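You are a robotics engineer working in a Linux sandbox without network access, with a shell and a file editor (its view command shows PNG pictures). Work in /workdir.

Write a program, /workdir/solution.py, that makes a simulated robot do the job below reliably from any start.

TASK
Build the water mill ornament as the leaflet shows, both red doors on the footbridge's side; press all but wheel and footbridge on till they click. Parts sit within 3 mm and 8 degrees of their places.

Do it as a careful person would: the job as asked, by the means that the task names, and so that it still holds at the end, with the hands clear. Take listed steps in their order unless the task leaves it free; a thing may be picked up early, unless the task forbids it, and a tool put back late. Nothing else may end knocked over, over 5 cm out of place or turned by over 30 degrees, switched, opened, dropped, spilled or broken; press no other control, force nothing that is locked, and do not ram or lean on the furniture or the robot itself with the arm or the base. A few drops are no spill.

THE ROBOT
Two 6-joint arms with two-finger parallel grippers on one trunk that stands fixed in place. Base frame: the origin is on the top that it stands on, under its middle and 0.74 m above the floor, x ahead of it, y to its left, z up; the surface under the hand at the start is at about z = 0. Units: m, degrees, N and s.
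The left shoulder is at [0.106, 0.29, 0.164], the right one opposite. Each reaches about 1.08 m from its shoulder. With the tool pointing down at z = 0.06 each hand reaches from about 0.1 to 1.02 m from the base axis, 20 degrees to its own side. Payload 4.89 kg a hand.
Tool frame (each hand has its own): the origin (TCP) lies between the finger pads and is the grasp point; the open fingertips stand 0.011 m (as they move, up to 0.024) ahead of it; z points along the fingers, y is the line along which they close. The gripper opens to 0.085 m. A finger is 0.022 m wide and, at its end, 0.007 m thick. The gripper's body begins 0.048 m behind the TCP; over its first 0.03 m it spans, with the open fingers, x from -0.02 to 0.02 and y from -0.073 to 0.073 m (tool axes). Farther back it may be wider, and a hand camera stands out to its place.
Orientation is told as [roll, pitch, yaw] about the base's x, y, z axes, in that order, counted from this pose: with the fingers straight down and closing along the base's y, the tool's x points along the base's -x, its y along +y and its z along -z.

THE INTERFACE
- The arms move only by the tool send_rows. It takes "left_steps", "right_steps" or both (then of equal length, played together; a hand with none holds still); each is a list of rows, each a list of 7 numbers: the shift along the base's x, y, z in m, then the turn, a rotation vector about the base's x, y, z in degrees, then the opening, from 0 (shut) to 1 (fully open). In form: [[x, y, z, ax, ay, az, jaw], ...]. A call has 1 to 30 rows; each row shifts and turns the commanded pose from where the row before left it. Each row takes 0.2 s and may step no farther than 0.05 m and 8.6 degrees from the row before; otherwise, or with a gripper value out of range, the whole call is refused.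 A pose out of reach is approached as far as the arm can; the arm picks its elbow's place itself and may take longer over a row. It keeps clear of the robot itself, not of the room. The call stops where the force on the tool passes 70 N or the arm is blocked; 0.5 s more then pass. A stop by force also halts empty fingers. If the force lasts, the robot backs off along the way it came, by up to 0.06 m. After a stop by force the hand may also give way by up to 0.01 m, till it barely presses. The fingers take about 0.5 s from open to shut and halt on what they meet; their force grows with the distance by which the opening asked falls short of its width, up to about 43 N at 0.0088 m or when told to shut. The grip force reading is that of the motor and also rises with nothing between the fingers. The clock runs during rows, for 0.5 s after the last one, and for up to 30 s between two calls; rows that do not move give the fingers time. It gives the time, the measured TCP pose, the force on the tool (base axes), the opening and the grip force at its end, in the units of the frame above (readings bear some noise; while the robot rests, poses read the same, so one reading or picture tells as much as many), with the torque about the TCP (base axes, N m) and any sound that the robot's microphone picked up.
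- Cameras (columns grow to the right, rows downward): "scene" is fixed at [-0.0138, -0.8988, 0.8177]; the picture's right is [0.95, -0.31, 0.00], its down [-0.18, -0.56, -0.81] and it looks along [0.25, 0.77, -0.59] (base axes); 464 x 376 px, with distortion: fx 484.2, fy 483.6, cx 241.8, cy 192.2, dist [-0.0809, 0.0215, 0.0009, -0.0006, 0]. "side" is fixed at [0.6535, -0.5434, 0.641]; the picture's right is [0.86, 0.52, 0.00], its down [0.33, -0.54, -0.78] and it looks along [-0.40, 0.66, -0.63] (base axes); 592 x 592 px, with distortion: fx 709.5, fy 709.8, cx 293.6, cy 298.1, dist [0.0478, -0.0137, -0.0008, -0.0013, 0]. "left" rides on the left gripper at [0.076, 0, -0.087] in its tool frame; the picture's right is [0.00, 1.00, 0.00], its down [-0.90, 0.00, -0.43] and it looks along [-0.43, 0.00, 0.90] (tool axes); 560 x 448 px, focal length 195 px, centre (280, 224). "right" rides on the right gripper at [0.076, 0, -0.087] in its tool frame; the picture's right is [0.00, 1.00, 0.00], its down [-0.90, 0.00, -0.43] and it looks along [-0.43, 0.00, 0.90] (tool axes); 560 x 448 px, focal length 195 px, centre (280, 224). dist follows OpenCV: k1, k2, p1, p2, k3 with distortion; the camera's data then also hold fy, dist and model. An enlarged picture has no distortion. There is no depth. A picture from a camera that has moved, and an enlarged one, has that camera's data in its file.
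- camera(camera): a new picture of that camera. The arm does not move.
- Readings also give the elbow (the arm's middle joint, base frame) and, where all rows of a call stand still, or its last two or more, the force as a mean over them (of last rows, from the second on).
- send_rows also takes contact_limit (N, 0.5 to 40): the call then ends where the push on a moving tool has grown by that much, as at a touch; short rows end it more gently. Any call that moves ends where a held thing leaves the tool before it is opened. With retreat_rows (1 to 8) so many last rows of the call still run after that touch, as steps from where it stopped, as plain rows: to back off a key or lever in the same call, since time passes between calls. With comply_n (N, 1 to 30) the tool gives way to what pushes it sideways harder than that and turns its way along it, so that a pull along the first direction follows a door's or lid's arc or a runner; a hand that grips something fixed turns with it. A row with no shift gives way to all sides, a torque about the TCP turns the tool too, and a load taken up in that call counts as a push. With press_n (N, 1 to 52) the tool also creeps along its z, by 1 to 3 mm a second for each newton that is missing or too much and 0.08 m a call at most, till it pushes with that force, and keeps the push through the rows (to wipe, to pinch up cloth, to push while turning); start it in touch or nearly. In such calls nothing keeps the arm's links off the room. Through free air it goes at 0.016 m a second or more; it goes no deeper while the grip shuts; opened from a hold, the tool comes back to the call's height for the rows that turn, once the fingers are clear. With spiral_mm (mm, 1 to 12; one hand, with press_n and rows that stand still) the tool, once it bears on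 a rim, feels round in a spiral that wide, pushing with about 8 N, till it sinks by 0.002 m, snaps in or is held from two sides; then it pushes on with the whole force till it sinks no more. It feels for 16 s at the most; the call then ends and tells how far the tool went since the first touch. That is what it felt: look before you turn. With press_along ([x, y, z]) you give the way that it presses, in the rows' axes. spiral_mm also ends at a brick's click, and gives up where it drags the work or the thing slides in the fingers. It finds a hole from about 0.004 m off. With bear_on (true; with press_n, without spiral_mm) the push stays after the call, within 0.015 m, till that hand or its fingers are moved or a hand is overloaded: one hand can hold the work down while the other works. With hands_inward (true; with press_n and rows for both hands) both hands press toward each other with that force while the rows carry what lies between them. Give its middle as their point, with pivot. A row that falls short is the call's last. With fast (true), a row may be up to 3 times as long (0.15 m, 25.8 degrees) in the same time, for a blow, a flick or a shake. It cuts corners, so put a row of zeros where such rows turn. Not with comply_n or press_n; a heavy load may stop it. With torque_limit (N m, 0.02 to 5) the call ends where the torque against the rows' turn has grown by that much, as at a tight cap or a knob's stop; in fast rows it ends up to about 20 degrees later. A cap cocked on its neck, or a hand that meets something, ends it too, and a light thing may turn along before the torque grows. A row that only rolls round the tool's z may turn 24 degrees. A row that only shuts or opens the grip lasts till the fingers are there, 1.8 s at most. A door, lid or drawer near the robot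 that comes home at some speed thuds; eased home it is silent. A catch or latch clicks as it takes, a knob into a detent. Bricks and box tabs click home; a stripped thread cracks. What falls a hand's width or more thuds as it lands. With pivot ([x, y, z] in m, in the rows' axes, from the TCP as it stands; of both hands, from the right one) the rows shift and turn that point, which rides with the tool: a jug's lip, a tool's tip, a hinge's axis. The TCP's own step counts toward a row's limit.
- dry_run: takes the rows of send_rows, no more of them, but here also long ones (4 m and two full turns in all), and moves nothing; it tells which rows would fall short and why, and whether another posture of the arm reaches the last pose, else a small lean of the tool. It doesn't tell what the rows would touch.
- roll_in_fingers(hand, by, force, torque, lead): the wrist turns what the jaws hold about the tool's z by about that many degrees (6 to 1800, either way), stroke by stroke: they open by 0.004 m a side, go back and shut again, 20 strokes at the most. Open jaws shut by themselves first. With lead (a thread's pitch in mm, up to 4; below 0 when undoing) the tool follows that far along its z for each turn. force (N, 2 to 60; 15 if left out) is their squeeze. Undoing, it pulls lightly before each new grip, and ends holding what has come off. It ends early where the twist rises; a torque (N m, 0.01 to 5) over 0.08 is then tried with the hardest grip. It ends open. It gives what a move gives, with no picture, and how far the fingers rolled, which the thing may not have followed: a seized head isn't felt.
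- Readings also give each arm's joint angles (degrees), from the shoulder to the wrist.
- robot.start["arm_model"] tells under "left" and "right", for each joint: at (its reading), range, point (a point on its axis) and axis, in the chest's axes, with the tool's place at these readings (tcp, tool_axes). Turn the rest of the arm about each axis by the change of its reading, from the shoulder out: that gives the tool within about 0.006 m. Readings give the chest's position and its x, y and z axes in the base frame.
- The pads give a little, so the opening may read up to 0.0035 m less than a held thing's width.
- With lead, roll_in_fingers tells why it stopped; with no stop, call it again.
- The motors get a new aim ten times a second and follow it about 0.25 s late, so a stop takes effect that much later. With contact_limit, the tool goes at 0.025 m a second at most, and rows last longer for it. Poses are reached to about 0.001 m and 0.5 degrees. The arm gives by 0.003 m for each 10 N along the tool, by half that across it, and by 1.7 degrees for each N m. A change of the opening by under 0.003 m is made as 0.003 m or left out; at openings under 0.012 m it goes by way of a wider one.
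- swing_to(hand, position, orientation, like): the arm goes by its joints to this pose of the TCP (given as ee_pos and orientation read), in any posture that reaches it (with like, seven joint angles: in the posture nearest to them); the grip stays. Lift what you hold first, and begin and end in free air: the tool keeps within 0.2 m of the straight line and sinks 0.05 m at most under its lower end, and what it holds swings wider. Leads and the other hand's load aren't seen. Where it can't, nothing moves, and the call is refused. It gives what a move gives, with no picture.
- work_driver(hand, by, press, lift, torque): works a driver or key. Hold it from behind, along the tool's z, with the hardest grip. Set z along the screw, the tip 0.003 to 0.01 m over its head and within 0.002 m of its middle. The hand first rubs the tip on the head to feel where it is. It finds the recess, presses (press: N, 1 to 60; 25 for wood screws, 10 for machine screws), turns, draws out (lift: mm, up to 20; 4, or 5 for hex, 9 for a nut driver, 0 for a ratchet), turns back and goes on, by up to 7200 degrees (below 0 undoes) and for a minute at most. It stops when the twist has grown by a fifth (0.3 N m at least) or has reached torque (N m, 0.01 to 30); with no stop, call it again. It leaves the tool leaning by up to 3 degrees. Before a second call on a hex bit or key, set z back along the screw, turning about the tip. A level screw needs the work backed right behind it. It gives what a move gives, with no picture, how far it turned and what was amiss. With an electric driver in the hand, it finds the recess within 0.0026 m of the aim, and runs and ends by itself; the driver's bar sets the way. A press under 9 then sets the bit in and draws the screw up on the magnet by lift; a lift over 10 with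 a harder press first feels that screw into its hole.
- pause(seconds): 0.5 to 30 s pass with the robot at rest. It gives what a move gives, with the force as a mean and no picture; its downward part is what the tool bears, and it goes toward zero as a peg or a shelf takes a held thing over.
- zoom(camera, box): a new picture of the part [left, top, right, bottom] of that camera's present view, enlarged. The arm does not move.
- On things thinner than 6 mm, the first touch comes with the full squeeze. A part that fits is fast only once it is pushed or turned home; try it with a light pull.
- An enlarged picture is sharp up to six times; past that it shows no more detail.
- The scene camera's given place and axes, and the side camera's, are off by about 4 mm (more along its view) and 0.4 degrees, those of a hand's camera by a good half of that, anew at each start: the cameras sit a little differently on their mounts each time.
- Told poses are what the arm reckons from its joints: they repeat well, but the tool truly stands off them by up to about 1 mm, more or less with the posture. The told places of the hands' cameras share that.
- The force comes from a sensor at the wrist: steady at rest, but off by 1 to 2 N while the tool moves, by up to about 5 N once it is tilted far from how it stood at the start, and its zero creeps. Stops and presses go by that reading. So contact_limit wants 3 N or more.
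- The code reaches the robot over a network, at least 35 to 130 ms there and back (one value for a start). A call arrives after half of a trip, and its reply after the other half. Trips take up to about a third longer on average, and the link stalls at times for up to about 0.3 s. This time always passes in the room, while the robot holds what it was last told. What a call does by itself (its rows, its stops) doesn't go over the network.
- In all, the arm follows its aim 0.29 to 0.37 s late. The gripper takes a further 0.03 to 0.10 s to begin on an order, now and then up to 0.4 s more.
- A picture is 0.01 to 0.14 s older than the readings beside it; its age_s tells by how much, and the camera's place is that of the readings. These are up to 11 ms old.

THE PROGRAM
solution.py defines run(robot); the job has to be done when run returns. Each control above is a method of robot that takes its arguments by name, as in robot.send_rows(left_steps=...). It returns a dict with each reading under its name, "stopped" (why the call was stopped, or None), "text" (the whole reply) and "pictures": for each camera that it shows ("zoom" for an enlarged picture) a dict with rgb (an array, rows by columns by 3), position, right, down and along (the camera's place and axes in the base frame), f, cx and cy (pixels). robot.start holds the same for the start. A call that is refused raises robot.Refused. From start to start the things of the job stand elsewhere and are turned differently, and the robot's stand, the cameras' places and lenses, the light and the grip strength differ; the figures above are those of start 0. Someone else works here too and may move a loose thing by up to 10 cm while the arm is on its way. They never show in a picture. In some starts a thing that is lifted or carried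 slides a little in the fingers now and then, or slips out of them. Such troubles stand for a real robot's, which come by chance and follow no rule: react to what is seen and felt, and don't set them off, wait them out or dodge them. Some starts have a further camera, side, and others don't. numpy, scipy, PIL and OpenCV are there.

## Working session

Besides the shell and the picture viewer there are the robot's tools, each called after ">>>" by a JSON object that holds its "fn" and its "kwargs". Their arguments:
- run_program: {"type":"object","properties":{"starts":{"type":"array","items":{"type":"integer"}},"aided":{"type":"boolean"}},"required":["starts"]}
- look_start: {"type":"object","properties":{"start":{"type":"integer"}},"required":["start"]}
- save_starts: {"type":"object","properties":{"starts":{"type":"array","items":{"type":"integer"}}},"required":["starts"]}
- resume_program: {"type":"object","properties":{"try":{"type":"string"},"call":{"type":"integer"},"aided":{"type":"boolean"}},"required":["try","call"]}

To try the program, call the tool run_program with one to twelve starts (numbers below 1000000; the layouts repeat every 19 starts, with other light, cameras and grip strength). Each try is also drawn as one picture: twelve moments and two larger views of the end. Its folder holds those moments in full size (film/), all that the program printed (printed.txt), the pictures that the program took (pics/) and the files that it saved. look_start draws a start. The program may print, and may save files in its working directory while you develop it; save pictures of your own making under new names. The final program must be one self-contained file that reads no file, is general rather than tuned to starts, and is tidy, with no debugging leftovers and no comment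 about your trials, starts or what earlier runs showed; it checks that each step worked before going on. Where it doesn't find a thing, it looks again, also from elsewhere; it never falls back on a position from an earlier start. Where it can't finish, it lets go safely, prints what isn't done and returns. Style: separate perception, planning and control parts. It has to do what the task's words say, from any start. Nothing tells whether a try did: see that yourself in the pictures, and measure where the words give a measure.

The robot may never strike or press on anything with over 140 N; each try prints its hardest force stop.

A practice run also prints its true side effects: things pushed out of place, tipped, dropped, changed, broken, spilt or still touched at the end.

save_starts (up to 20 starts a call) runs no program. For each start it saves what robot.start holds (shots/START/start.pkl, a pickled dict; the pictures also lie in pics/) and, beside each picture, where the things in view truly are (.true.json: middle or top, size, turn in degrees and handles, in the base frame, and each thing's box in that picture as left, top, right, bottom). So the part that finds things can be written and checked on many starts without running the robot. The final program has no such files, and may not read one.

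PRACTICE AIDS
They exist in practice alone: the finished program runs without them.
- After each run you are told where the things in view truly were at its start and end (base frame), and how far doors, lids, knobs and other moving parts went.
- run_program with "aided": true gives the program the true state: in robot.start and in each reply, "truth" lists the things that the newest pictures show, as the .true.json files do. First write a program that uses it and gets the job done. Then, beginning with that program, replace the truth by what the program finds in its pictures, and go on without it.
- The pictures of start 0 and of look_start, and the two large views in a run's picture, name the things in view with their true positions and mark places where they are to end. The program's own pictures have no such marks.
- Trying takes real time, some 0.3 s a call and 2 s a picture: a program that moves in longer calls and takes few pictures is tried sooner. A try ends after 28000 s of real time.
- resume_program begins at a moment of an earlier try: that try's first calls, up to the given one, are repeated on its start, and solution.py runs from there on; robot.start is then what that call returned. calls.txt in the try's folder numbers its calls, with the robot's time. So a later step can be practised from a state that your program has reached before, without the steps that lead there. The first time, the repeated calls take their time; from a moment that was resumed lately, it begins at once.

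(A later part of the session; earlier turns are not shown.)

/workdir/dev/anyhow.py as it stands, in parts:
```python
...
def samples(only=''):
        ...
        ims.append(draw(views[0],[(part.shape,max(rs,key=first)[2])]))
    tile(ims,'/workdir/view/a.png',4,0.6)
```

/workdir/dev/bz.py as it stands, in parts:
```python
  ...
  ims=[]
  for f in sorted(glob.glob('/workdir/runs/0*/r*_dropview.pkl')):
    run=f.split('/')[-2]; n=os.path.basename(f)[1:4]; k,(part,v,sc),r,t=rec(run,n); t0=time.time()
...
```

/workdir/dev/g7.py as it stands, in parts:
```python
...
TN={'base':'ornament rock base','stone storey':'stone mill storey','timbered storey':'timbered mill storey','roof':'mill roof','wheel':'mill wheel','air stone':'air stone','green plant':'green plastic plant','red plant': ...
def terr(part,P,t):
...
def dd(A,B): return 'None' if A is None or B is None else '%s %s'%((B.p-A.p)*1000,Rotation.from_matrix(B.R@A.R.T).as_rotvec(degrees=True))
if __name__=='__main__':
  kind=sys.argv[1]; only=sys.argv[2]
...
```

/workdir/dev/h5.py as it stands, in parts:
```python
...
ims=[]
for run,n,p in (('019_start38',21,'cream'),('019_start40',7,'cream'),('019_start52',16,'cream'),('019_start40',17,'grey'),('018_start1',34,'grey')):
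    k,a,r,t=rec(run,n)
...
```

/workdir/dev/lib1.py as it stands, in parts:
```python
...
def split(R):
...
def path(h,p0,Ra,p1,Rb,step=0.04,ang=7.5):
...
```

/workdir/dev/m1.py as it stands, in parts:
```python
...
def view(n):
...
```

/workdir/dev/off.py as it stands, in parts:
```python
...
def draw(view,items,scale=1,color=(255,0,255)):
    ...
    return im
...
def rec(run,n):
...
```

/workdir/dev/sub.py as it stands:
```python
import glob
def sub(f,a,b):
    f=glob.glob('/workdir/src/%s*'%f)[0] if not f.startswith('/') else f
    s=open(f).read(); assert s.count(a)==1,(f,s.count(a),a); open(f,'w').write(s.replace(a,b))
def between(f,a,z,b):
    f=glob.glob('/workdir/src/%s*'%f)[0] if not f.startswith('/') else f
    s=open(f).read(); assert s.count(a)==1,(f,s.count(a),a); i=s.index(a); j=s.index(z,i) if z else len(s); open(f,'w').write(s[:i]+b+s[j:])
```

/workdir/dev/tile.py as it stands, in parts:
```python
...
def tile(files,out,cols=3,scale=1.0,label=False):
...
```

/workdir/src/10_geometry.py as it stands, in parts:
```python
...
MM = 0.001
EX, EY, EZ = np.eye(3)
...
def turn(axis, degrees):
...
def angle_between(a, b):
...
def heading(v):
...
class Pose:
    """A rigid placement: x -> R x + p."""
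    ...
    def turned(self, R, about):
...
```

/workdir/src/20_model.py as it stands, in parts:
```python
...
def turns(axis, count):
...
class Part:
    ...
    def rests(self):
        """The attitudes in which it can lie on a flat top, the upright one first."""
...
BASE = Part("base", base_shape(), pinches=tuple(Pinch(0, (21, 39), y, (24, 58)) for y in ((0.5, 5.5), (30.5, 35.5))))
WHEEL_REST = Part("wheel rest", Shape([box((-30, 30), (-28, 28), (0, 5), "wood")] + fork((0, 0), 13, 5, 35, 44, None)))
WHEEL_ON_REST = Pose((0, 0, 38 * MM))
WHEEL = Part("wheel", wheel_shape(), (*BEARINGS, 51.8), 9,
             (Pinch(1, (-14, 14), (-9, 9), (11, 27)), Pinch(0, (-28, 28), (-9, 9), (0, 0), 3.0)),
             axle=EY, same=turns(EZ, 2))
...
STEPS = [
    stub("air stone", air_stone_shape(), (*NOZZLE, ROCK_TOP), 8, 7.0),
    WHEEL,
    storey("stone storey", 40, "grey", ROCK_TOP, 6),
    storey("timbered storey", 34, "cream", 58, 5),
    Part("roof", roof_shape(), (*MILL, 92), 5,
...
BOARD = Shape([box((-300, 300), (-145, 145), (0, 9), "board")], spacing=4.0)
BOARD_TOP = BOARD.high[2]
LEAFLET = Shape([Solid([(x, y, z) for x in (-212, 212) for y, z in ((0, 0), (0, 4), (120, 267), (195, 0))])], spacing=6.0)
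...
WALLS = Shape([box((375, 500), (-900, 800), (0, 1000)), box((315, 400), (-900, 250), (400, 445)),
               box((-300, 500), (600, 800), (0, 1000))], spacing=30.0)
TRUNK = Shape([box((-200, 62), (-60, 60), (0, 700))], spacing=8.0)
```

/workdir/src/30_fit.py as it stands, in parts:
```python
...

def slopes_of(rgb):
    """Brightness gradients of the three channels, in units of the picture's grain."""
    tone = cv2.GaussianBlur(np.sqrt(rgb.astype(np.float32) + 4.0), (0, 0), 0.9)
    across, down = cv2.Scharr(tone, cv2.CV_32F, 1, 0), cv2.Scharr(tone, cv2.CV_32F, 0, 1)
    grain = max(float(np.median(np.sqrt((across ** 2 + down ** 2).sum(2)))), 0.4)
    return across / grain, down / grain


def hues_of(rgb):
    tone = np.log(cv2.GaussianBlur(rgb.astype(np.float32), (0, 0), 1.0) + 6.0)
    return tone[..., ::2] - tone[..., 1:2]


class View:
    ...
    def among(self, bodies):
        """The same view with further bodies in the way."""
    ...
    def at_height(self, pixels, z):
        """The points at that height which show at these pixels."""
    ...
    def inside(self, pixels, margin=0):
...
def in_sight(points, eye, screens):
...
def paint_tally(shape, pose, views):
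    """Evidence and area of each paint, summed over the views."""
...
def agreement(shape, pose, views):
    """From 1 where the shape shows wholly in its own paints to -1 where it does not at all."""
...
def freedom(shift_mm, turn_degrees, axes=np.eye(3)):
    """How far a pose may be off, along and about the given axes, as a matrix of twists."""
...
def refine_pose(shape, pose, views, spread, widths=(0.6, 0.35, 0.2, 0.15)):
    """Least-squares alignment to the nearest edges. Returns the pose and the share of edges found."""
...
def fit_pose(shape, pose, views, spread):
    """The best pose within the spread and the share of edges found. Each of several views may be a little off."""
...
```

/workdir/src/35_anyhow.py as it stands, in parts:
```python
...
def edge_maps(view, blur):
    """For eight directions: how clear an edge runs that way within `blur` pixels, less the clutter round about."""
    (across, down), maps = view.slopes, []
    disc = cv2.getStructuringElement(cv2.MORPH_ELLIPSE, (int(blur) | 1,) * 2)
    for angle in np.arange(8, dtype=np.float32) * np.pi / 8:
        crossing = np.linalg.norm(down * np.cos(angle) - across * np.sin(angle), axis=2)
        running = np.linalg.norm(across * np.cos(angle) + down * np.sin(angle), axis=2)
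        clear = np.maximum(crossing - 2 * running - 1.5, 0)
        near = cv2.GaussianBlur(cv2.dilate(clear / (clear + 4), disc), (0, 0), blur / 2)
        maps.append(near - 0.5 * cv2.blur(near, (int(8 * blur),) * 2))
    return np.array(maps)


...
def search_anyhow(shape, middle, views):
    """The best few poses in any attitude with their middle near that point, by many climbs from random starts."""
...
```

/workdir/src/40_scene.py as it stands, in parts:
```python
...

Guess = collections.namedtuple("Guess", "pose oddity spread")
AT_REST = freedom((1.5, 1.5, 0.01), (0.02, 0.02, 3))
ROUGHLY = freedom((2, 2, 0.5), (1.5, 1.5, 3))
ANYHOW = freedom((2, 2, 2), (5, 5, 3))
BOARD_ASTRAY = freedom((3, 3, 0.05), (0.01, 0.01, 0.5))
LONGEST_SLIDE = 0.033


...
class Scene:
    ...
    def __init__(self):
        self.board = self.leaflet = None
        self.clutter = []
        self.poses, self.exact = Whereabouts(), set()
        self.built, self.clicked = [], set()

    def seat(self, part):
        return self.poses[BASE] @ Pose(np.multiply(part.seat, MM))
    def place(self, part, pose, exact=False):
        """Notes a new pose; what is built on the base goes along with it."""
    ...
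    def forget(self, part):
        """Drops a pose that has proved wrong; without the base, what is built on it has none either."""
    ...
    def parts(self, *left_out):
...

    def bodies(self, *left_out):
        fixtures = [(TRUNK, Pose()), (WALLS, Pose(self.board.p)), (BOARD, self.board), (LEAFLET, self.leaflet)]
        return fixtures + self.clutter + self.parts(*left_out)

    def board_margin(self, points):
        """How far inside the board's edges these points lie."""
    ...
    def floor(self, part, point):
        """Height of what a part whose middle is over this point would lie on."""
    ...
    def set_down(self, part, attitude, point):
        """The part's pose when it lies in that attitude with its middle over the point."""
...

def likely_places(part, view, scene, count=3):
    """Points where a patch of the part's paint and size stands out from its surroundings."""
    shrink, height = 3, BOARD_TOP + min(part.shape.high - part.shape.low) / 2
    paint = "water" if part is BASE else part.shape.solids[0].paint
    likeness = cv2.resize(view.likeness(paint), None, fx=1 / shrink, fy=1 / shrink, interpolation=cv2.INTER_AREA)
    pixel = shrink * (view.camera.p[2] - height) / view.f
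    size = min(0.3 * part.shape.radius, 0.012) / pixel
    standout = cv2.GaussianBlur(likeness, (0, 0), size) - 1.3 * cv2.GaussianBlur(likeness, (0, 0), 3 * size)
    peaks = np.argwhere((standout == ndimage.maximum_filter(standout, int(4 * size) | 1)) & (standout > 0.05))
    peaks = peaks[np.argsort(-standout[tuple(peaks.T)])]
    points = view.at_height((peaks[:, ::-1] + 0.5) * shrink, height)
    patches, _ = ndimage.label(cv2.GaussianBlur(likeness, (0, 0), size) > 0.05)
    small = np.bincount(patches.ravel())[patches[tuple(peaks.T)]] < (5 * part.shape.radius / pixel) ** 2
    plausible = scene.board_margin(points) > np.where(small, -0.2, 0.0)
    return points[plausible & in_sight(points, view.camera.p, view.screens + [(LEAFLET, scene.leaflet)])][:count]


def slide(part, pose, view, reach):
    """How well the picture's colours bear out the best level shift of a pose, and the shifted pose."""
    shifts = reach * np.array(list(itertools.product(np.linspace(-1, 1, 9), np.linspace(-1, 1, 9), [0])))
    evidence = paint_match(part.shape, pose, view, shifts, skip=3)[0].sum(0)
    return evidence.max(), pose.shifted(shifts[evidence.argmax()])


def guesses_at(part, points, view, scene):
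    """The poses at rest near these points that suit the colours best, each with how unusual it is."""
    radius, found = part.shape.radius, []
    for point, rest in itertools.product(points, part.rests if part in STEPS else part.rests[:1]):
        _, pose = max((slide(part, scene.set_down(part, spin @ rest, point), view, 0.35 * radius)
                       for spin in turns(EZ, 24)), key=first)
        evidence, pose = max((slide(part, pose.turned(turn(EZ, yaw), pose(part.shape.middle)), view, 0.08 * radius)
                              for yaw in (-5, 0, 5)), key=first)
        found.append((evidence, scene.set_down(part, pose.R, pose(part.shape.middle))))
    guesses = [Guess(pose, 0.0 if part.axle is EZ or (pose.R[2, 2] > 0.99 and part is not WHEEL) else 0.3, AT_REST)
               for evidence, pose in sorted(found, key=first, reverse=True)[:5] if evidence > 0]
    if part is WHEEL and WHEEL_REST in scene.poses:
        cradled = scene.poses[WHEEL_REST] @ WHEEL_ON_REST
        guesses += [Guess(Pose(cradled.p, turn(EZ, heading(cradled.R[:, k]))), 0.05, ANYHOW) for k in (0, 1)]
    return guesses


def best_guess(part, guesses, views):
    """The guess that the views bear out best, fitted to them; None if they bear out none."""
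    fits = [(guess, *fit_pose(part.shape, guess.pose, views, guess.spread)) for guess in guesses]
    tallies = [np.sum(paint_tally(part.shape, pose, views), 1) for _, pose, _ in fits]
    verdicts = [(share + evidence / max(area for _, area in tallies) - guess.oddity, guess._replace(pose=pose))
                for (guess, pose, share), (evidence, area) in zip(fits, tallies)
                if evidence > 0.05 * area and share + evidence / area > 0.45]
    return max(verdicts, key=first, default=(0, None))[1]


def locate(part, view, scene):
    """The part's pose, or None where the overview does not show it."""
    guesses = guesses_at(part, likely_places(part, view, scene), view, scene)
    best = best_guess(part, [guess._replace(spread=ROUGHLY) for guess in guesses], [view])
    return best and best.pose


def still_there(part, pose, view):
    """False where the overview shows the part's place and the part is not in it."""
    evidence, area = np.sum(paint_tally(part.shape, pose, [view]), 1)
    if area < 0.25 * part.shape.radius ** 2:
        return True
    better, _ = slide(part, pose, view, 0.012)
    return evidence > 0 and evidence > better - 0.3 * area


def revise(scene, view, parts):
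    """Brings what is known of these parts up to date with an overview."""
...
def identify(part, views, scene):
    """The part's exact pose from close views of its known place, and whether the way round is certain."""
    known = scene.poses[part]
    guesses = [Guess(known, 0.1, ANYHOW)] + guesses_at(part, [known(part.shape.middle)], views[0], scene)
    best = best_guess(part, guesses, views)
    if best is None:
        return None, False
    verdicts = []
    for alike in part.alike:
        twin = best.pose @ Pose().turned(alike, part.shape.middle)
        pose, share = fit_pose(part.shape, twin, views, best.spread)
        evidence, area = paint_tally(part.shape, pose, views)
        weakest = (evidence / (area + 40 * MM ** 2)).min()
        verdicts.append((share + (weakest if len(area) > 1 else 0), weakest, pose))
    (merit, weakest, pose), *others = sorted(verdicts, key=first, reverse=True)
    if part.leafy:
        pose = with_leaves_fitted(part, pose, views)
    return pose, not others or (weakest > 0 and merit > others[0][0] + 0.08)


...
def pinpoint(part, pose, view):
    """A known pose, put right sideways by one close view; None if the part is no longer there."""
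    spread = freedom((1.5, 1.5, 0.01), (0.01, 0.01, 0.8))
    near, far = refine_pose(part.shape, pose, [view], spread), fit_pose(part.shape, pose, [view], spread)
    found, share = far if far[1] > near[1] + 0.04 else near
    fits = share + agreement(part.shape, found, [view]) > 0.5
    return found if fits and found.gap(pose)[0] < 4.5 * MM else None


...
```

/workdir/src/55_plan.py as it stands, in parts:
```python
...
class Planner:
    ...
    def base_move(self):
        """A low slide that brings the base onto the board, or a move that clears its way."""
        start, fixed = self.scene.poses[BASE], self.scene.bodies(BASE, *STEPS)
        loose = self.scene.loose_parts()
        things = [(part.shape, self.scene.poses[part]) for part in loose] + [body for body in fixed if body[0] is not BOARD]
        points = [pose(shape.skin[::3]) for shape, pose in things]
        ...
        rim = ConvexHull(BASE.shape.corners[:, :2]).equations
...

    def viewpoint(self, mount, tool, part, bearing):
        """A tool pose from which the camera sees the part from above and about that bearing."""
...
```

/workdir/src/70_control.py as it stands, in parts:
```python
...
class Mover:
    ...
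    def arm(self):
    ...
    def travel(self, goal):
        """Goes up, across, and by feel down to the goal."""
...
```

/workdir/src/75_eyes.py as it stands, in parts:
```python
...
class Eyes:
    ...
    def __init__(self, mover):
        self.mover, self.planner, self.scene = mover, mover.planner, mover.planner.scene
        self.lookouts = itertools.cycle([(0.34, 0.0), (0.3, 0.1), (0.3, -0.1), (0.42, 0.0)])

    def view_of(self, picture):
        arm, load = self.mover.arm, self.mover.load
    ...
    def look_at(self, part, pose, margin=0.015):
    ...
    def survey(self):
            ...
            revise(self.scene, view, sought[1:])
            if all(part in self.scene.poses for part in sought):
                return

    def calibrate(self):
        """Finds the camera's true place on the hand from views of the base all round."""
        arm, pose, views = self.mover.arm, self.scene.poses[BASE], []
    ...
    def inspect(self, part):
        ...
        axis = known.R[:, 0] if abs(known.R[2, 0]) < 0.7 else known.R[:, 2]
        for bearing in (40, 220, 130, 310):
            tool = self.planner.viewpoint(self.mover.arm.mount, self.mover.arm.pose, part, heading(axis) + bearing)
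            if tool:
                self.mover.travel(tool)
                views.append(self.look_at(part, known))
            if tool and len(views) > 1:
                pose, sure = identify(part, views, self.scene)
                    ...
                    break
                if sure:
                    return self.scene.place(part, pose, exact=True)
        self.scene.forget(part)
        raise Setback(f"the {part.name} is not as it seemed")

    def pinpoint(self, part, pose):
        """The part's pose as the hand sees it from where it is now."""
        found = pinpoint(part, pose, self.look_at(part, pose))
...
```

```bash
cd /workdir/dev; export OMP_NUM_THREADS=1; cp -r ../src ../old/src_pre022; python3 - <<'P'
from sub import *
sub('40','''Guess = collections.namedtuple("Guess", "pose oddity spread")
''','''Guess = collections.namedtuple("Guess", "pose oddity spread")
Verdict = collections.namedtuple("Verdict", "merit share pose spread")
''')
between('40','def likely_places','def slide','''def paint_patches(part, view):
    """How much a patch of the part's paint and size stands out from its surroundings, and that size in pixels."""
    likeness = shrunk(view.likeness("water" if part is BASE else part.shape.solids[0].paint))
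    size = min(0.3 * part.shape.radius, 0.012) * view.f / view.camera.p[2] / SHRINK
    return blurred(likeness, size) - 1.3 * blurred(likeness, 3 * size), size


def edge_patches(part, view, scene):
    """How thick the edges lie that nothing known accounts for, the more where the part's paint shows; and the scale."""
    known = np.zeros(view.rgb.shape[:2], np.uint8)
    pixels = lambda points: np.int32(np.clip(view.pixels(points), -9000, 9000))
    for shape, pose in view.screens + scene.clutter + [(LEAFLET, scene.leaflet), (BOARD, scene.board)]:
        if shape in (BOARD, BASE.shape):
            ends = [edge[:2] for solid in shape.solids for edge in solid.edges] + [line[:2] for line in shape.lines]
            cv2.polylines(known, pixels(pose(ends)), False, 1)
        else:
            for solid in shape.solids:
                cv2.fillConvexPoly(known, cv2.convexHull(pixels(pose(solid.corners))), 1)
    free = cv2.dilate(known, np.ones((11, 11))) == 0
    edges = np.clip(np.sqrt(sum((slope ** 2).sum(2) for slope in view.slopes)) / 4 - 1, 0, 1) * free
    size = 0.4 * part.shape.radius * view.f / view.camera.p[2] / SHRINK
    paint = blurred(shrunk(view.likeness(part.shape.solids[0].paint) * free), size)
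    return blurred(shrunk(edges), size) * (0.15 + paint) * 6, size


def likely_places(part, view, scene, standout, size):
    """The few points on the table where a map of the picture has its highest peaks."""
    peaks = np.argwhere((standout == ndimage.maximum_filter(standout, int(4 * size) | 1)) & (standout > 0.05))
    peaks = peaks[np.argsort(-standout[tuple(peaks.T)])]
    points = view.at_height((peaks[:, ::-1] + 0.5) * SHRINK, BOARD_TOP + min(part.shape.high - part.shape.low) / 2)
    free = in_sight(points, view.camera.p, view.screens + scene.fixtures())
    return points[free & (scene.board_margin(points) > -0.3)][:3]


''')
between('40','def guesses_at','def still_there','''def guesses_at(part, points, view, scene):
    """The poses at rest near these points that suit the colours best, each with how unusual it is."""
    radius, found = part.shape.radius, []
    for point, rest in itertools.product(points, part.rests if part in STEPS else part.rests[:1]):
        _, pose = max((slide(part, scene.set_down(part, spin @ rest, point), view, 0.35 * radius)
                       for spin in turns(EZ, 24)), key=first)
        evidence, pose = max((slide(part, pose.turned(turn(EZ, yaw), pose(part.shape.middle)), view, 0.08 * radius)
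                              for yaw in (-5, 0, 5)), key=first)
        found.append((evidence, scene.set_down(part, pose.R, pose(part.shape.middle))))
    guesses = [Guess(pose, 0.0 if part.axle is EZ or (pose.R[2, 2] > 0.99 and part is not WHEEL) else 0.08, AT_REST)
               for evidence, pose in sorted(found, key=first, reverse=True)[:5] if evidence > 0]
    if part is WHEEL and WHEEL_REST in scene.poses:
        cradled = scene.poses[WHEEL_REST] @ WHEEL_ON_REST
        guesses += [Guess(Pose(cradled.p, turn(EZ, heading(cradled.R[:, k]))), 0.0, ANYHOW) for k in (0, 1)]
    return guesses


def odd_guesses_at(part, point, views, scene):
    """Poses near a point, each with another side up, for a part that has fallen and may lean on something."""
    height = scene.floor(part, point) + min(part.shape.high - part.shape.low) / 2 + 4 * MM
    middle = views[0].at_height(views[0].pixels(point), height) if len(views) == 1 else np.r_[point[:2], height]
    twins, poses = [same @ spin for same in part.same for spin in part.spins], []
    for pose in search_anyhow(part.shape, middle, views):
        if len(poses) < 4 and all(angle_between(pose.R[2], twin @ other.R[2]) > 12 for other in poses for twin in twins):
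            poses.append(pose)
    return [Guess(pose, 0.14, freedom(1.2, 2.5)) for pose in poses]


def best_guess(part, guesses, views):
    """The verdict on the guess that the views bear out best, once fitted to them; None if they bear out none."""
    fits = [(guess, *fit_pose(part.shape, guess.pose, views, guess.spread)) for guess in guesses]
    tallies = [np.sum(paint_tally(part.shape, pose, views), 1) for _, pose, _ in fits]
    verdicts = [Verdict(share + 0.5 * evidence / max(area for _, area in tallies) - guess.oddity, share, pose, guess.spread)
                for (guess, pose, share), (evidence, area) in zip(fits, tallies)
                if is_borne_out(share, evidence / (area + 20 * MM ** 2))]
    return max(verdicts, key=first, default=None)


def is_borne_out(share, colours):
    return share > 0.14 and colours > -0.45 and share + 0.25 * colours > 0.29


def locate(part, view, scene):
    """The part's pose, or None where the overview does not show it."""
    places = likely_places(part, view, scene, *paint_patches(part, view))
    guesses = [guess._replace(spread=ROUGHLY) for guess in guesses_at(part, places, view, scene)]
    best = best_guess(part, guesses, [view])
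    if best is None and part in STEPS:
        places = likely_places(part, view, scene, *edge_patches(part, view, scene))
        best = best_guess(part, [guess for place in places for guess in odd_guesses_at(part, place, [view], scene)], [view])
    return best and best.pose


''')
sub('40','''    best = best_guess(part, guesses, views)
    if best is None:
        return None, False
''','''    best = best_guess(part, guesses, views)
    if part is not BASE and (best is None or best.share < 0.45):
        best = best_guess(part, guesses + odd_guesses_at(part, known(part.shape.middle), views, scene), views)
    if best is None:
        return None, False
''')
sub('40','''    fits = share + agreement(part.shape, found, [view]) > 0.5
    return found if fits and''','''    fits = is_borne_out(share, agreement(part.shape, found, [view]))
    return found if fits and''')
sub('40','''    def bodies(self, *left_out):
        fixtures = [(TRUNK, Pose()), (WALLS, Pose(self.board.p)), (BOARD, self.board), (LEAFLET, self.leaflet)]
        return fixtures + self.clutter + self.parts(*left_out)
''','''    def fixtures(self):
        return [(TRUNK, Pose()), (WALLS, Pose(self.board.p)), (BOARD, self.board), (LEAFLET, self.leaflet)] + self.clutter

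    def bodies(self, *left_out):
        return self.fixtures() + self.parts(*left_out)
''')
sub('40','LONGEST_SLIDE = 0.033\n','SHRINK = 3\n')
sub('40','def paint_patches','''def shrunk(image):
    return cv2.resize(image, None, fx=1 / SHRINK, fy=1 / SHRINK, interpolation=cv2.INTER_AREA)


def paint_patches''')
sub('30','def slopes_of','''def blurred(image, size):
    return cv2.GaussianBlur(image, (0, 0), size)


def slopes_of''')
sub('30','cv2.GaussianBlur(np.sqrt(rgb.astype(np.float32) + 4.0), (0, 0), 0.9)','blurred(np.sqrt(rgb.astype(np.float32) + 4.0), 0.9)')
sub('30','cv2.GaussianBlur(rgb.astype(np.float32), (0, 0), 1.0)','blurred(rgb.astype(np.float32), 1.0)')
sub('35','cv2.GaussianBlur(cv2.dilate(clear / (clear + 4), disc), (0, 0), blur / 2)','blurred(cv2.dilate(clear / (clear + 4), disc), blur / 2)')
sub('55','self.scene.bodies(BASE, *STEPS)','self.scene.bodies(BASE, *STEPS)')
P
grep -n LONGEST_SLIDE ../src/*; cat > dv.py <<'P'
from g7 import *
if __name__=='__main__':
  ims=[]
  for f in sorted(glob.glob('/workdir/runs/0*/r*_dropview.pkl'))[int(sys.argv[1])::int(sys.argv[2])]:
    run=f.split('/')[-2]; n=os.path.basename(f)[1:4]; k,(part,v,sc),r,t=rec(run,n); t0=time.time()
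    others=[p for p in STEPS if p is not part]
    revise(sc,v,others+[part]); P=sc.poses.get(part); w=v.among(sc.parts(part))
    tt=[x for x in t if x['name']==TN.get(part.name,part.name)][0]
    pl=likely_places(part,w,sc,*paint_patches(part,w)); pe=likely_places(part,w,sc,*edge_patches(part,w,sc))
    ds=lambda pl:[int(1000*np.linalg.norm((p-tt['centre'])[:2])) for p in pl]
    bad=[p.name for p in others if p not in sc.poses or np.linalg.norm(sc.poses[p](p.shape.middle)-([x for x in t if x['name']==TN.get(p.name,p.name)]+[{'centre':0}])[0]['centre'])>0.02]
    print(run[-2:],n,part.name[:6],'margin %.2f'%sc.board_margin(np.array(tt['centre'])),'places',ds(pl),ds(pe),terr(part,P,t),P and '%.0f sh%.2f ag%.2f'%(angle_between(P.R[:,2],EZ),refine_pose(part.shape,P,[w],freedom(.3,.3))[1],agreement(part.shape,P,[w])),'%.1fs'%(time.time()-t0),bad,flush=True)
    cv2.imwrite('/tmp/dv_%s_%s.png'%(run[-2:],n),draw(v,sc.parts()))
P
python3 dv.py 0 2 > a.out 2>&1 & python3 dv.py 1 2 > b.out 2>&1; wait; sort a.out b.out
```

```text
38 006 green  margin 0.12 places [8] [1, 768, 344] [-0.1 -1.5  0. ] t98 97 sh0.43 ag0.89 1.3s []
38 011 wheel margin 0.10 places [7, 389, 385] [4, 860, 206] [-0.2 -2.9  0.1] t68 63 sh0.21 ag0.49 1.7s []
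38 020 timber margin 0.06 places [411, 17, 368] [13, 359, 289] [ 256.3 -343.2   -9.7] t180 3 sh0.28 ag0.33 5.0s []
38 025 roof margin 0.11 places [6, 209] [9, 189, 606] [ 0.9 -0.4 -0. ] t135 134 sh0.58 ag0.84 16.9s ['green plant']
38 030 footbr margin 0.12 places [9, 321, 289] [25, 213, 739] [  3.2   5.3 -15.9] t0 9 sh0.44 ag0.82 3.4s []
40 006 timber margin -0.06 places [701, 15, 18] [7, 719, 300] [-1.5 -1.6  0.1] t90 93 sh0.38 ag0.23 1.4s []
40 011 roof margin 0.13 places [11, 109] [19, 543, 539] [ 1.3 -1.  -2.7] t17 16 sh0.52 ag0.83 15.4s ['chimney pot']
40 016 stone  margin -0.02 places [5, 581, 285] [13, 581, 258] [11.1  0.6 -5.8] t10 5 sh0.21 ag0.78 2.1s ['chimney pot']
40 021 footbr margin 0.10 places [469, 224, 478] [286, 604, 337]  None 12.3s ['chimney pot']
40 026 wheel margin -0.23 places [537, 519] [459, 1116, 148]  None 24.4s ['chimney pot', 'footbridge']
46 008 wheel margin -0.13 places [10, 670, 679] [14, 399, 1011] [ 2.1  3.4 -0.6] t82 65 sh0.33 ag0.10 2.1s []
46 014 roof margin 0.01 places [8, 238] [21, 447, 691] [ 1.3  0.7 -1.6] t90 90 sh0.40 ag0.83 2.7s []
46 018 footbr margin 0.10 places [10, 354, 320] [19, 202, 784] [  0.4   1.8 -15.2] t29 177 sh0.17 ag0.61 3.3s []
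46 025 timber margin 0.10 places [519, 7, 524] [16, 543, 533] [ 1.7 -1.3 -3.6] t6 5 sh0.36 ag0.80 4.9s ['chimney pot']
52 007 roof margin -0.05 places [17, 16, 346] [11, 302, 204] [ 0.5 -1.9  0.1] t139 129 sh0.25 ag0.86 1.6s []
52 010 footbr margin 0.11 places [342, 627, 315] [231, 275, 346]  None 12.4s []
52 015 timber margin 0.04 places [630, 172, 99] [208, 142, 186] [-174.    65.3   28.2] t180 98 sh0.15 ag0.59 13.5s []
52 020 wheel margin -0.04 places [2, 134, 106] [2, 313, 196] [ 0.2  0.2 -1.9] t112 68 sh0.46 ag0.56 23.0s ['timbered storey']
```

```bash
cd /workdir/dev; export OMP_NUM_THREADS=1; cat > bz.py <<'P'
from g7 import *
ims=[]
for run,n in (('019_start52',15),('019_start40',21),('019_start40',16)):
    k,(part,v,sc),r,t=rec(run,n)
    others=[p for p in STEPS if p is not part]
    revise(sc,v,others); w=v.among(sc.parts(part))
    e,size=edge_patches(part,w,sc); e=cv2.resize(e,v.rgb.shape[1::-1]); print(e.max(),size)
    im=draw(v,sc.parts())//2; im[...,2]=np.maximum(im[...,2],np.uint8(np.clip(255*e/0.5,0,255))); ims.append(im)
tile(ims,'/workdir/view/a.png',3,0.55)
P
python3 bz.py
```

```text
0.9693297 6.457649563487107
1.627261 5.632250841129509
0.9262357 6.626043147272412
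```

View /workdir/view/a.png

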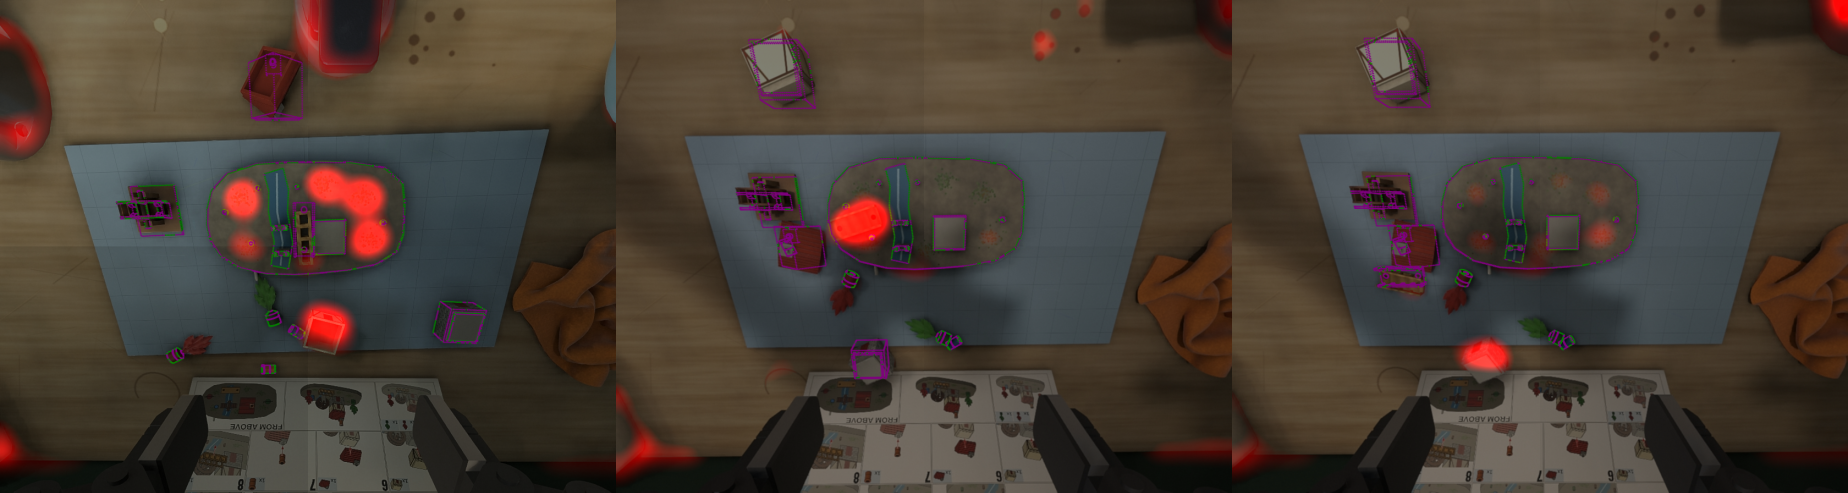

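```bash
cd /workdir/dev; export OMP_NUM_THREADS=1; python3 - <<'P'
from sub import *
sub('40','''    edges = np.clip(np.sqrt(sum((slope ** 2).sum(2) for slope in view.slopes)) / 4 - 1, 0, 1) * free
''','''    across, down = view.slopes
    straightness = np.hypot(*(blurred(term.sum(2) * free, 3) for term in (across ** 2 - down ** 2, 2 * across * down)))
    edges = np.clip(np.sqrt(straightness) / 3 - 1, 0, 1)
''')
sub('40','''"""How thick the edges lie''','''"""How thick the straight edges lie''')
between('40','def likely_places','def slide','''def likely_places(part, view, scene, standout, size):
    """The few points on the table where a map of the picture has its highest peaks."""
    peaks = np.argwhere((standout == ndimage.maximum_filter(standout, int(4 * size) | 1)) & (standout > 0.05))
    pixels = (peaks[np.argsort(-standout[tuple(peaks.T)]), ::-1] + 0.5) * SHRINK
    pixels, half = pixels[view.inside(pixels, 2 * size * SHRINK)], min(part.shape.high - part.shape.low) / 2
    points = [view.at_height(pixel, scene.floor(part, view.at_height(pixel, 2 * BOARD_TOP + half)) + half) for pixel in pixels]
    points = np.reshape(points, (-1, 3))
    plausible = in_sight(points, view.camera.p, view.screens + scene.fixtures()) & (scene.board_margin(points) > -0.3)
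    for miss in scene.misses[part]:
        plausible &= np.linalg.norm(points - miss, axis=1) > 0.03
    return points[plausible][:3]


''')
sub('40','''        self.built, self.clicked = [], set()
''','''        self.built, self.clicked = [], set()
        self.misses = collections.defaultdict(list)  # where a close look has not found a part
''')
P
python3 dv.py 0 2 > a.out 2>&1 & python3 dv.py 1 2 > b.out 2>&1; wait; sort a.out b.out
```

```text
38 006 green  margin 0.12 places [8, 210, 199] [1, 207, 348] [-0.1 -1.5  0. ] t98 97 sh0.43 ag0.89 1.8s []
38 011 wheel margin 0.10 places [7, 389, 385] [2, 210, 339] [-0.2 -2.9  0.1] t68 63 sh0.21 ag0.49 1.6s []
38 020 timber margin 0.06 places [17, 365, 372] [13, 355, 770] [-0.6 -2.4 -1.2] t180 179 sh0.67 ag-0.01 15.7s []
38 025 roof margin 0.11 places [6, 209] [15, 715, 320] [ 0.9 -0.4 -0. ] t135 134 sh0.58 ag0.84 25.6s []
38 030 footbr margin 0.12 places [9, 321, 297] [22, 219, 699] [  3.2   5.3 -15.9] t0 9 sh0.44 ag0.82 12.4s []
40 006 timber margin -0.06 places [12, 23, 221] [5, 262, 853] [-3.3 -0.6  0.1] t90 93 sh0.41 ag0.22 1.1s []
40 011 roof margin 0.13 places [11, 109] [10, 536, 224] [ 1.3 -1.  -2.7] t17 16 sh0.52 ag0.83 13.5s ['chimney pot']
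40 016 stone  margin -0.02 places [229, 3, 106] [3, 149, 402] [ 9.5  0.6 -5.4] t10 6 sh0.21 ag0.82 3.1s ['chimney pot']
40 021 footbr margin 0.10 places [14, 480, 230] [18, 615, 576] [0.2 1.2 1.1] t0 175 sh0.64 ag0.82 1.8s ['chimney pot']
40 026 wheel margin -0.23 places [537, 519] [427, 193, 476]  None 12.8s ['chimney pot']
46 008 wheel margin -0.13 places [3, 670, 679] [2, 403, 866] [ 1.8  2.8 -0.1] t82 65 sh0.33 ag0.10 2.3s []
46 014 roof margin 0.01 places [8, 238] [18, 454, 598] [ 1.3  0.7 -1.6] t90 90 sh0.40 ag0.83 2.1s []
46 018 footbr margin 0.10 places [10, 354, 320] [18, 206, 758] [  0.4   1.8 -15.2] t29 177 sh0.17 ag0.61 13.2s []
46 025 timber margin 0.10 places [7, 531, 302] [13, 540, 437] [ 1.7 -1.3 -3.6] t6 5 sh0.36 ag0.80 26.2s ['chimney pot']
52 007 roof margin -0.05 places [19, 15, 346] [8, 306, 260] [ 0.4 -1.9 -0. ] t139 129 sh0.25 ag0.86 1.1s []
52 010 footbr margin 0.11 places [13, 349, 640] [9, 679, 350] [ 1.9  1.  -4. ] t74 176 sh0.51 ag0.73 1.4s []
52 015 timber margin 0.04 places [102, 206, 220] [15, 441, 206] [ 2.   0.7 -2.9] t180 178 sh0.70 ag0.03 12.0s []
52 020 wheel margin -0.04 places [4, 134, 106] [0, 200, 157] [-0.3  0.2 -1.5] t112 72 sh0.17 ag0.50 10.8s []
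```

```bash
cd /workdir/dev; export OMP_NUM_THREADS=1; cat > dc.py <<'P'
from g7 import *
from anyhow import samples
if __name__=='__main__':
  for run,n,(part,views,sc),t in list(samples())[int(sys.argv[1])::int(sys.argv[2])]:
    known=sc.poses[part]; mid=known(part.shape.middle); tt=[x for x in t if x['name']==TN.get(part.name,part.name)][0]
    out=[]
    for k in (2,4):
        t0=time.time(); P,sure=identify(part,views[:k],sc)
        out.append('None' if P is None else '%s %s %.0f sh%.2f ag%.2f %.0fs'%(sure,terr(part,P,t),angle_between(P.R[:,2],EZ),fit_pose(part.shape,P,views[:k],freedom(.05,.05))[1],agreement(part.shape,P,views[:k]),time.time()-t0))
        if k==2: cv2.imwrite('/tmp/dc_%s_%s.png'%(run[-2:],n),draw(views[0],[(part.shape,P)] if P else []))
    print(run[-2:],n,part.name[:6],' | '.join(out),flush=True)
P
python3 dc.py 0 2 > a.out 2>&1 & python3 dc.py 1 2 > b.out 2>&1; wait; sort a.out b.out; python3 - <<'P'
import glob,cv2
from tile import tile
tile([cv2.imread(f) for f in sorted(glob.glob('/tmp/dc_*.png'))],'/workdir/view/a.png',4,0.7)
P
```

```text
38 007 green  True [-0.1 -0.7  0.4] t98 98 sh0.41 ag0.82 1s | True [-0.3 -1.1  0.4] t98 98 sh0.41 ag0.80 2s
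38 012 wheel None | None
38 021 timber True [-0.6 -0.5 -1.1] t180 179 sh0.54 ag0.19 5s | True [-0.6 -0.1 -1. ] t180 180 sh0.55 ag0.12 12s
38 026 roof False [ 0.8 -0.3 -0.9] t135 135 sh0.41 ag0.79 8s | True [ 0.7 -0.2 -0.8] t135 135 sh0.43 ag0.79 15s
38 031 footbr True [ 0.1 -0.1 -0.9] t0 0 sh0.55 ag0.73 2s | True [-0.  -0.1 -0.9] t0 0 sh0.51 ag0.76 4s
40 007 timber False [-0.3 -0.6  0.1] t90 90 sh0.52 ag0.31 2s | True [-0.3 -0.4  0.1] t90 90 sh0.50 ag0.34 3s
40 012 roof True [ 0.4 -0.3 -0.7] t17 17 sh0.38 ag0.86 8s | True [ 0.5 -0.3 -0.7] t17 17 sh0.40 ag0.86 13s
40 017 stone  True [-0.2  0.4  0.1] t10 11 sh0.55 ag0.71 7s | True [-0.2  0.7  0.2] t10 11 sh0.53 ag0.74 14s
40 022 footbr True [-0.3 -0.3 -0.7] t0 0 sh0.46 ag0.82 2s | True [-0.3 -0.4 -0.8] t0 0 sh0.49 ag0.79 14s
46 009 wheel True [-0.1  0.1  0. ] t82 65 sh0.41 ag0.10 5s | True [-0.1  0.1  0. ] t82 65 sh0.41 ag0.10 7s
46 019 footbr True [-0.  -0.6  0.1] t29 29 sh0.39 ag0.77 6s | True [ 0.2 -0.6  0.3] t29 29 sh0.42 ag0.81 12s
46 026 timber False [ 0.1  0.  -0.8] t6 6 sh0.60 ag0.78 5s | True [ 0.   0.  -0.8] t6 6 sh0.55 ag0.73 11s
52 011 footbr True [ 1.   0.3 -0.2] t74 74 sh0.46 ag0.80 6s | True [ 1.1  0.2 -0.5] t74 74 sh0.44 ag0.82 12s
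52 016 timber True [ 0.3  0.  -0.5] t180 180 sh0.59 ag0.39 2s | True [ 0.2  0.1 -0.5] t180 180 sh0.59 ag0.36 3s
52 021 wheel True [0.7 0.8 0. ] t112 65 sh0.49 ag0.63 2s | True [0.6 0.9 0. ] t112 65 sh0.50 ag0.64 3s
t1 034 stone  True [ 0.8  0.4 -0.7] t143 144 sh0.44 ag0.56 7s | True [ 0.5  0.4 -0.8] t143 144 sh0.42 ag0.59 11s
```

View /workdir/view/a.png

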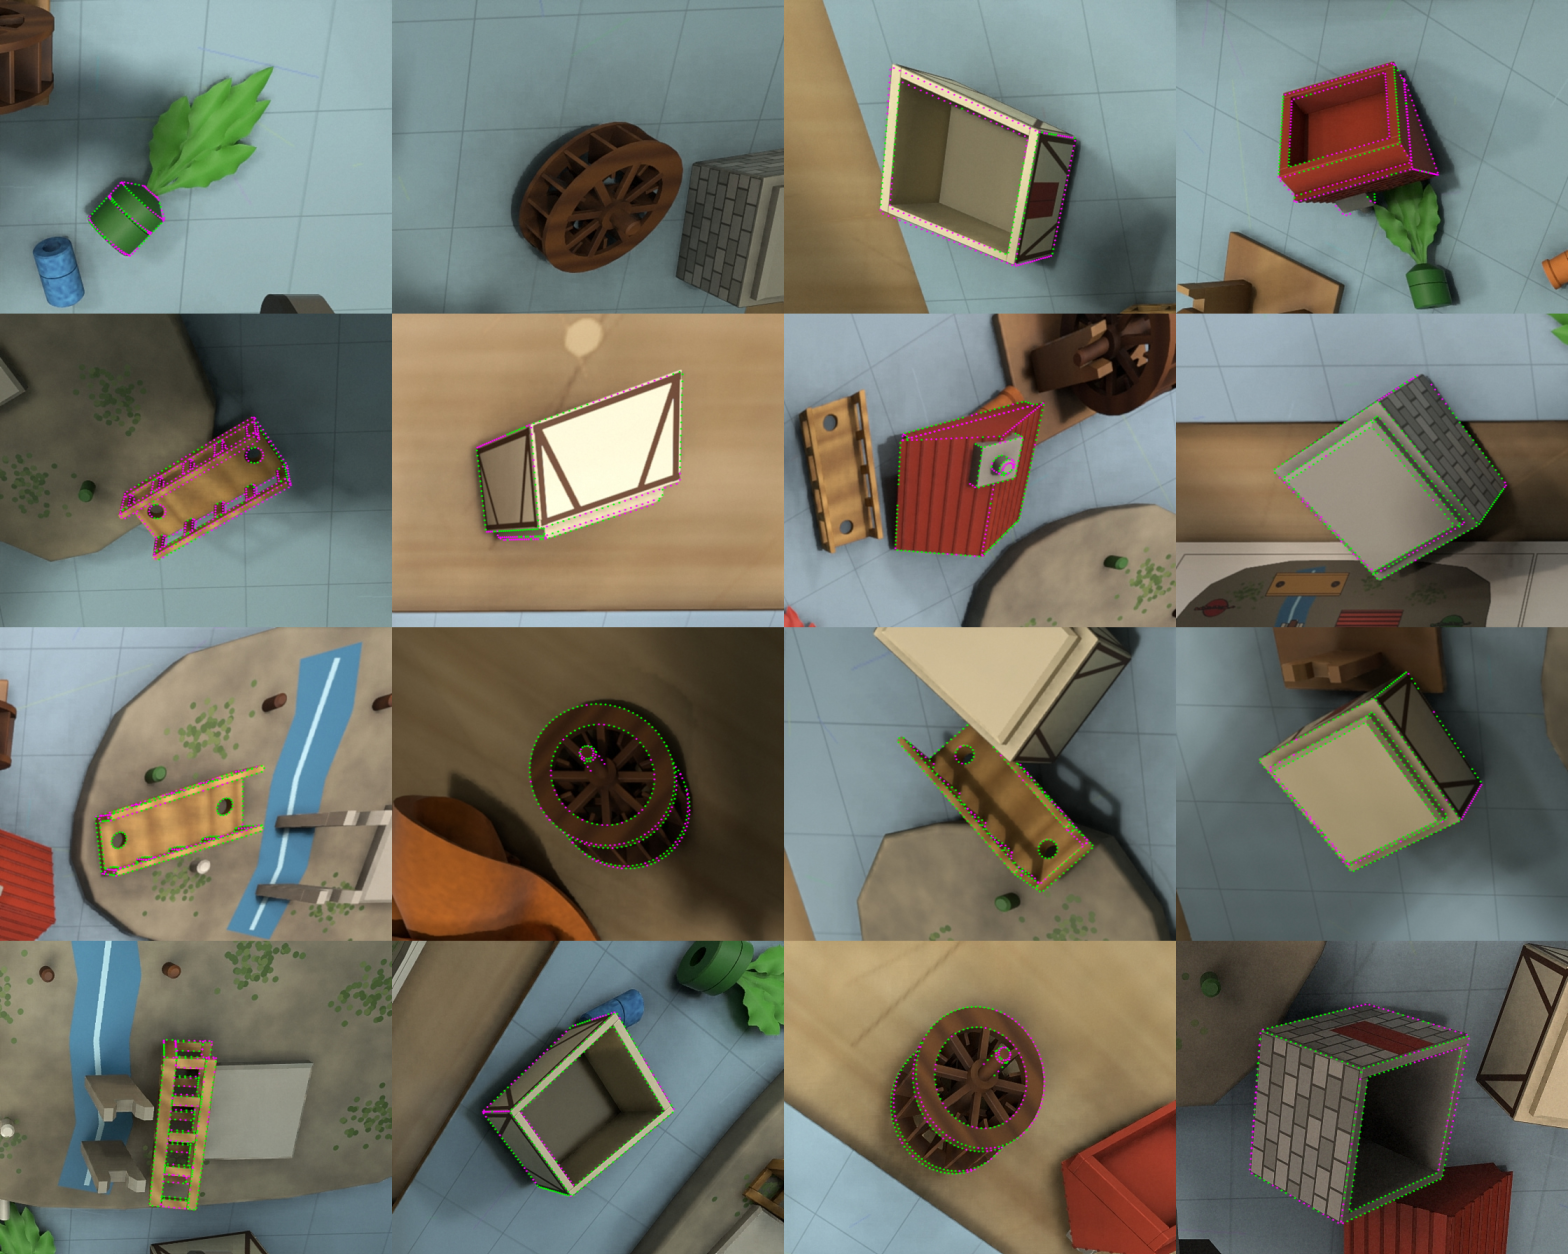

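```bash
cd /workdir/dev; export OMP_NUM_THREADS=1; python3 - <<'P'
from sub import *
sub('40','''    return pose, not others or (weakest > 0 and merit > others[0][0] + 0.08)
''','''    may_lie_on_its_mark = abs(pose.R[2, 2]) < 0.9
    return pose, not others or (merit > others[0][0] + 0.08 and weakest > (-0.1 if may_lie_on_its_mark else 0))
''')
sub('75','''            if all(part in self.scene.poses for part in sought):
                return
''','''            if all(part in self.scene.poses for part in sought):
                return
        for part in set(sought) - set(self.scene.poses):
            self.scene.misses[part].clear()
''')
sub('75','''        for bearing in (40, 220, 130, 310):
            tool = self.planner.viewpoint(self.mover.arm.mount, self.mover.arm.pose, part, heading(axis) + bearing)
            if tool:
                self.mover.travel(tool)
                views.append(self.look_at(part, known))
''','''        for bearing in np.add((40, 220, 130, 310), heading(axis) + 65 * self.failures[part]):
            tool = self.planner.viewpoint(self.mover.arm.mount, self.mover.arm.pose, part, bearing)
            if tool:
                self.mover.travel(tool)
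                views.append(self.look_at(part, known, 0.015 if known.R[2, 2] > 0.99 or part.axle is EZ else 0.025))
''')
sub('75','''                if sure:
                    return self.scene.place(part, pose, exact=True)
        self.scene.forget(part)
''','''                if sure:
                    self.scene.misses[part].clear()
                    return self.scene.place(part, pose, exact=True)
        self.failures[part] += 1
        self.scene.misses[part].append(known(part.shape.middle))
        self.scene.forget(part)
''')
sub('75','''(0.42, 0.0)])
''','''(0.42, 0.0)])
        self.failures = collections.Counter()
''')
P
(python3 g7.py identify all '016_*' '017_*' > a.out 2>&1 &  python3 g7.py identify all '018_*' '015_*' > b.out 2>&1; wait); cat a.out b.out | cut -c1-150 | sed 's/_start/_/' | awk '{print}' | wc -l; cat a.out b.out | python3 -c "
import sys,re
import numpy as np
n=0
for l in sys.stdin:
    e=re.findall(r'\[([^\]]*)\]',l)
    new=l.split('| old')[0]; old=l.split('| old')[1]
    f=lambda s:(np.array(re.findall(r'\[([^\]]*)\]',s)[0].split(),float) if '[' in s else None)
    a,b=f(new),f(old)
    if a is None or b is None or np.abs(a-b).max()>0.5 or ('True' in new)!=('True' in old): print(l.rstrip()[:150])
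"
```

```text
Still running in the background as job /tmp/bash_jobs.1000/a55765df3aed (pid 6573).
```

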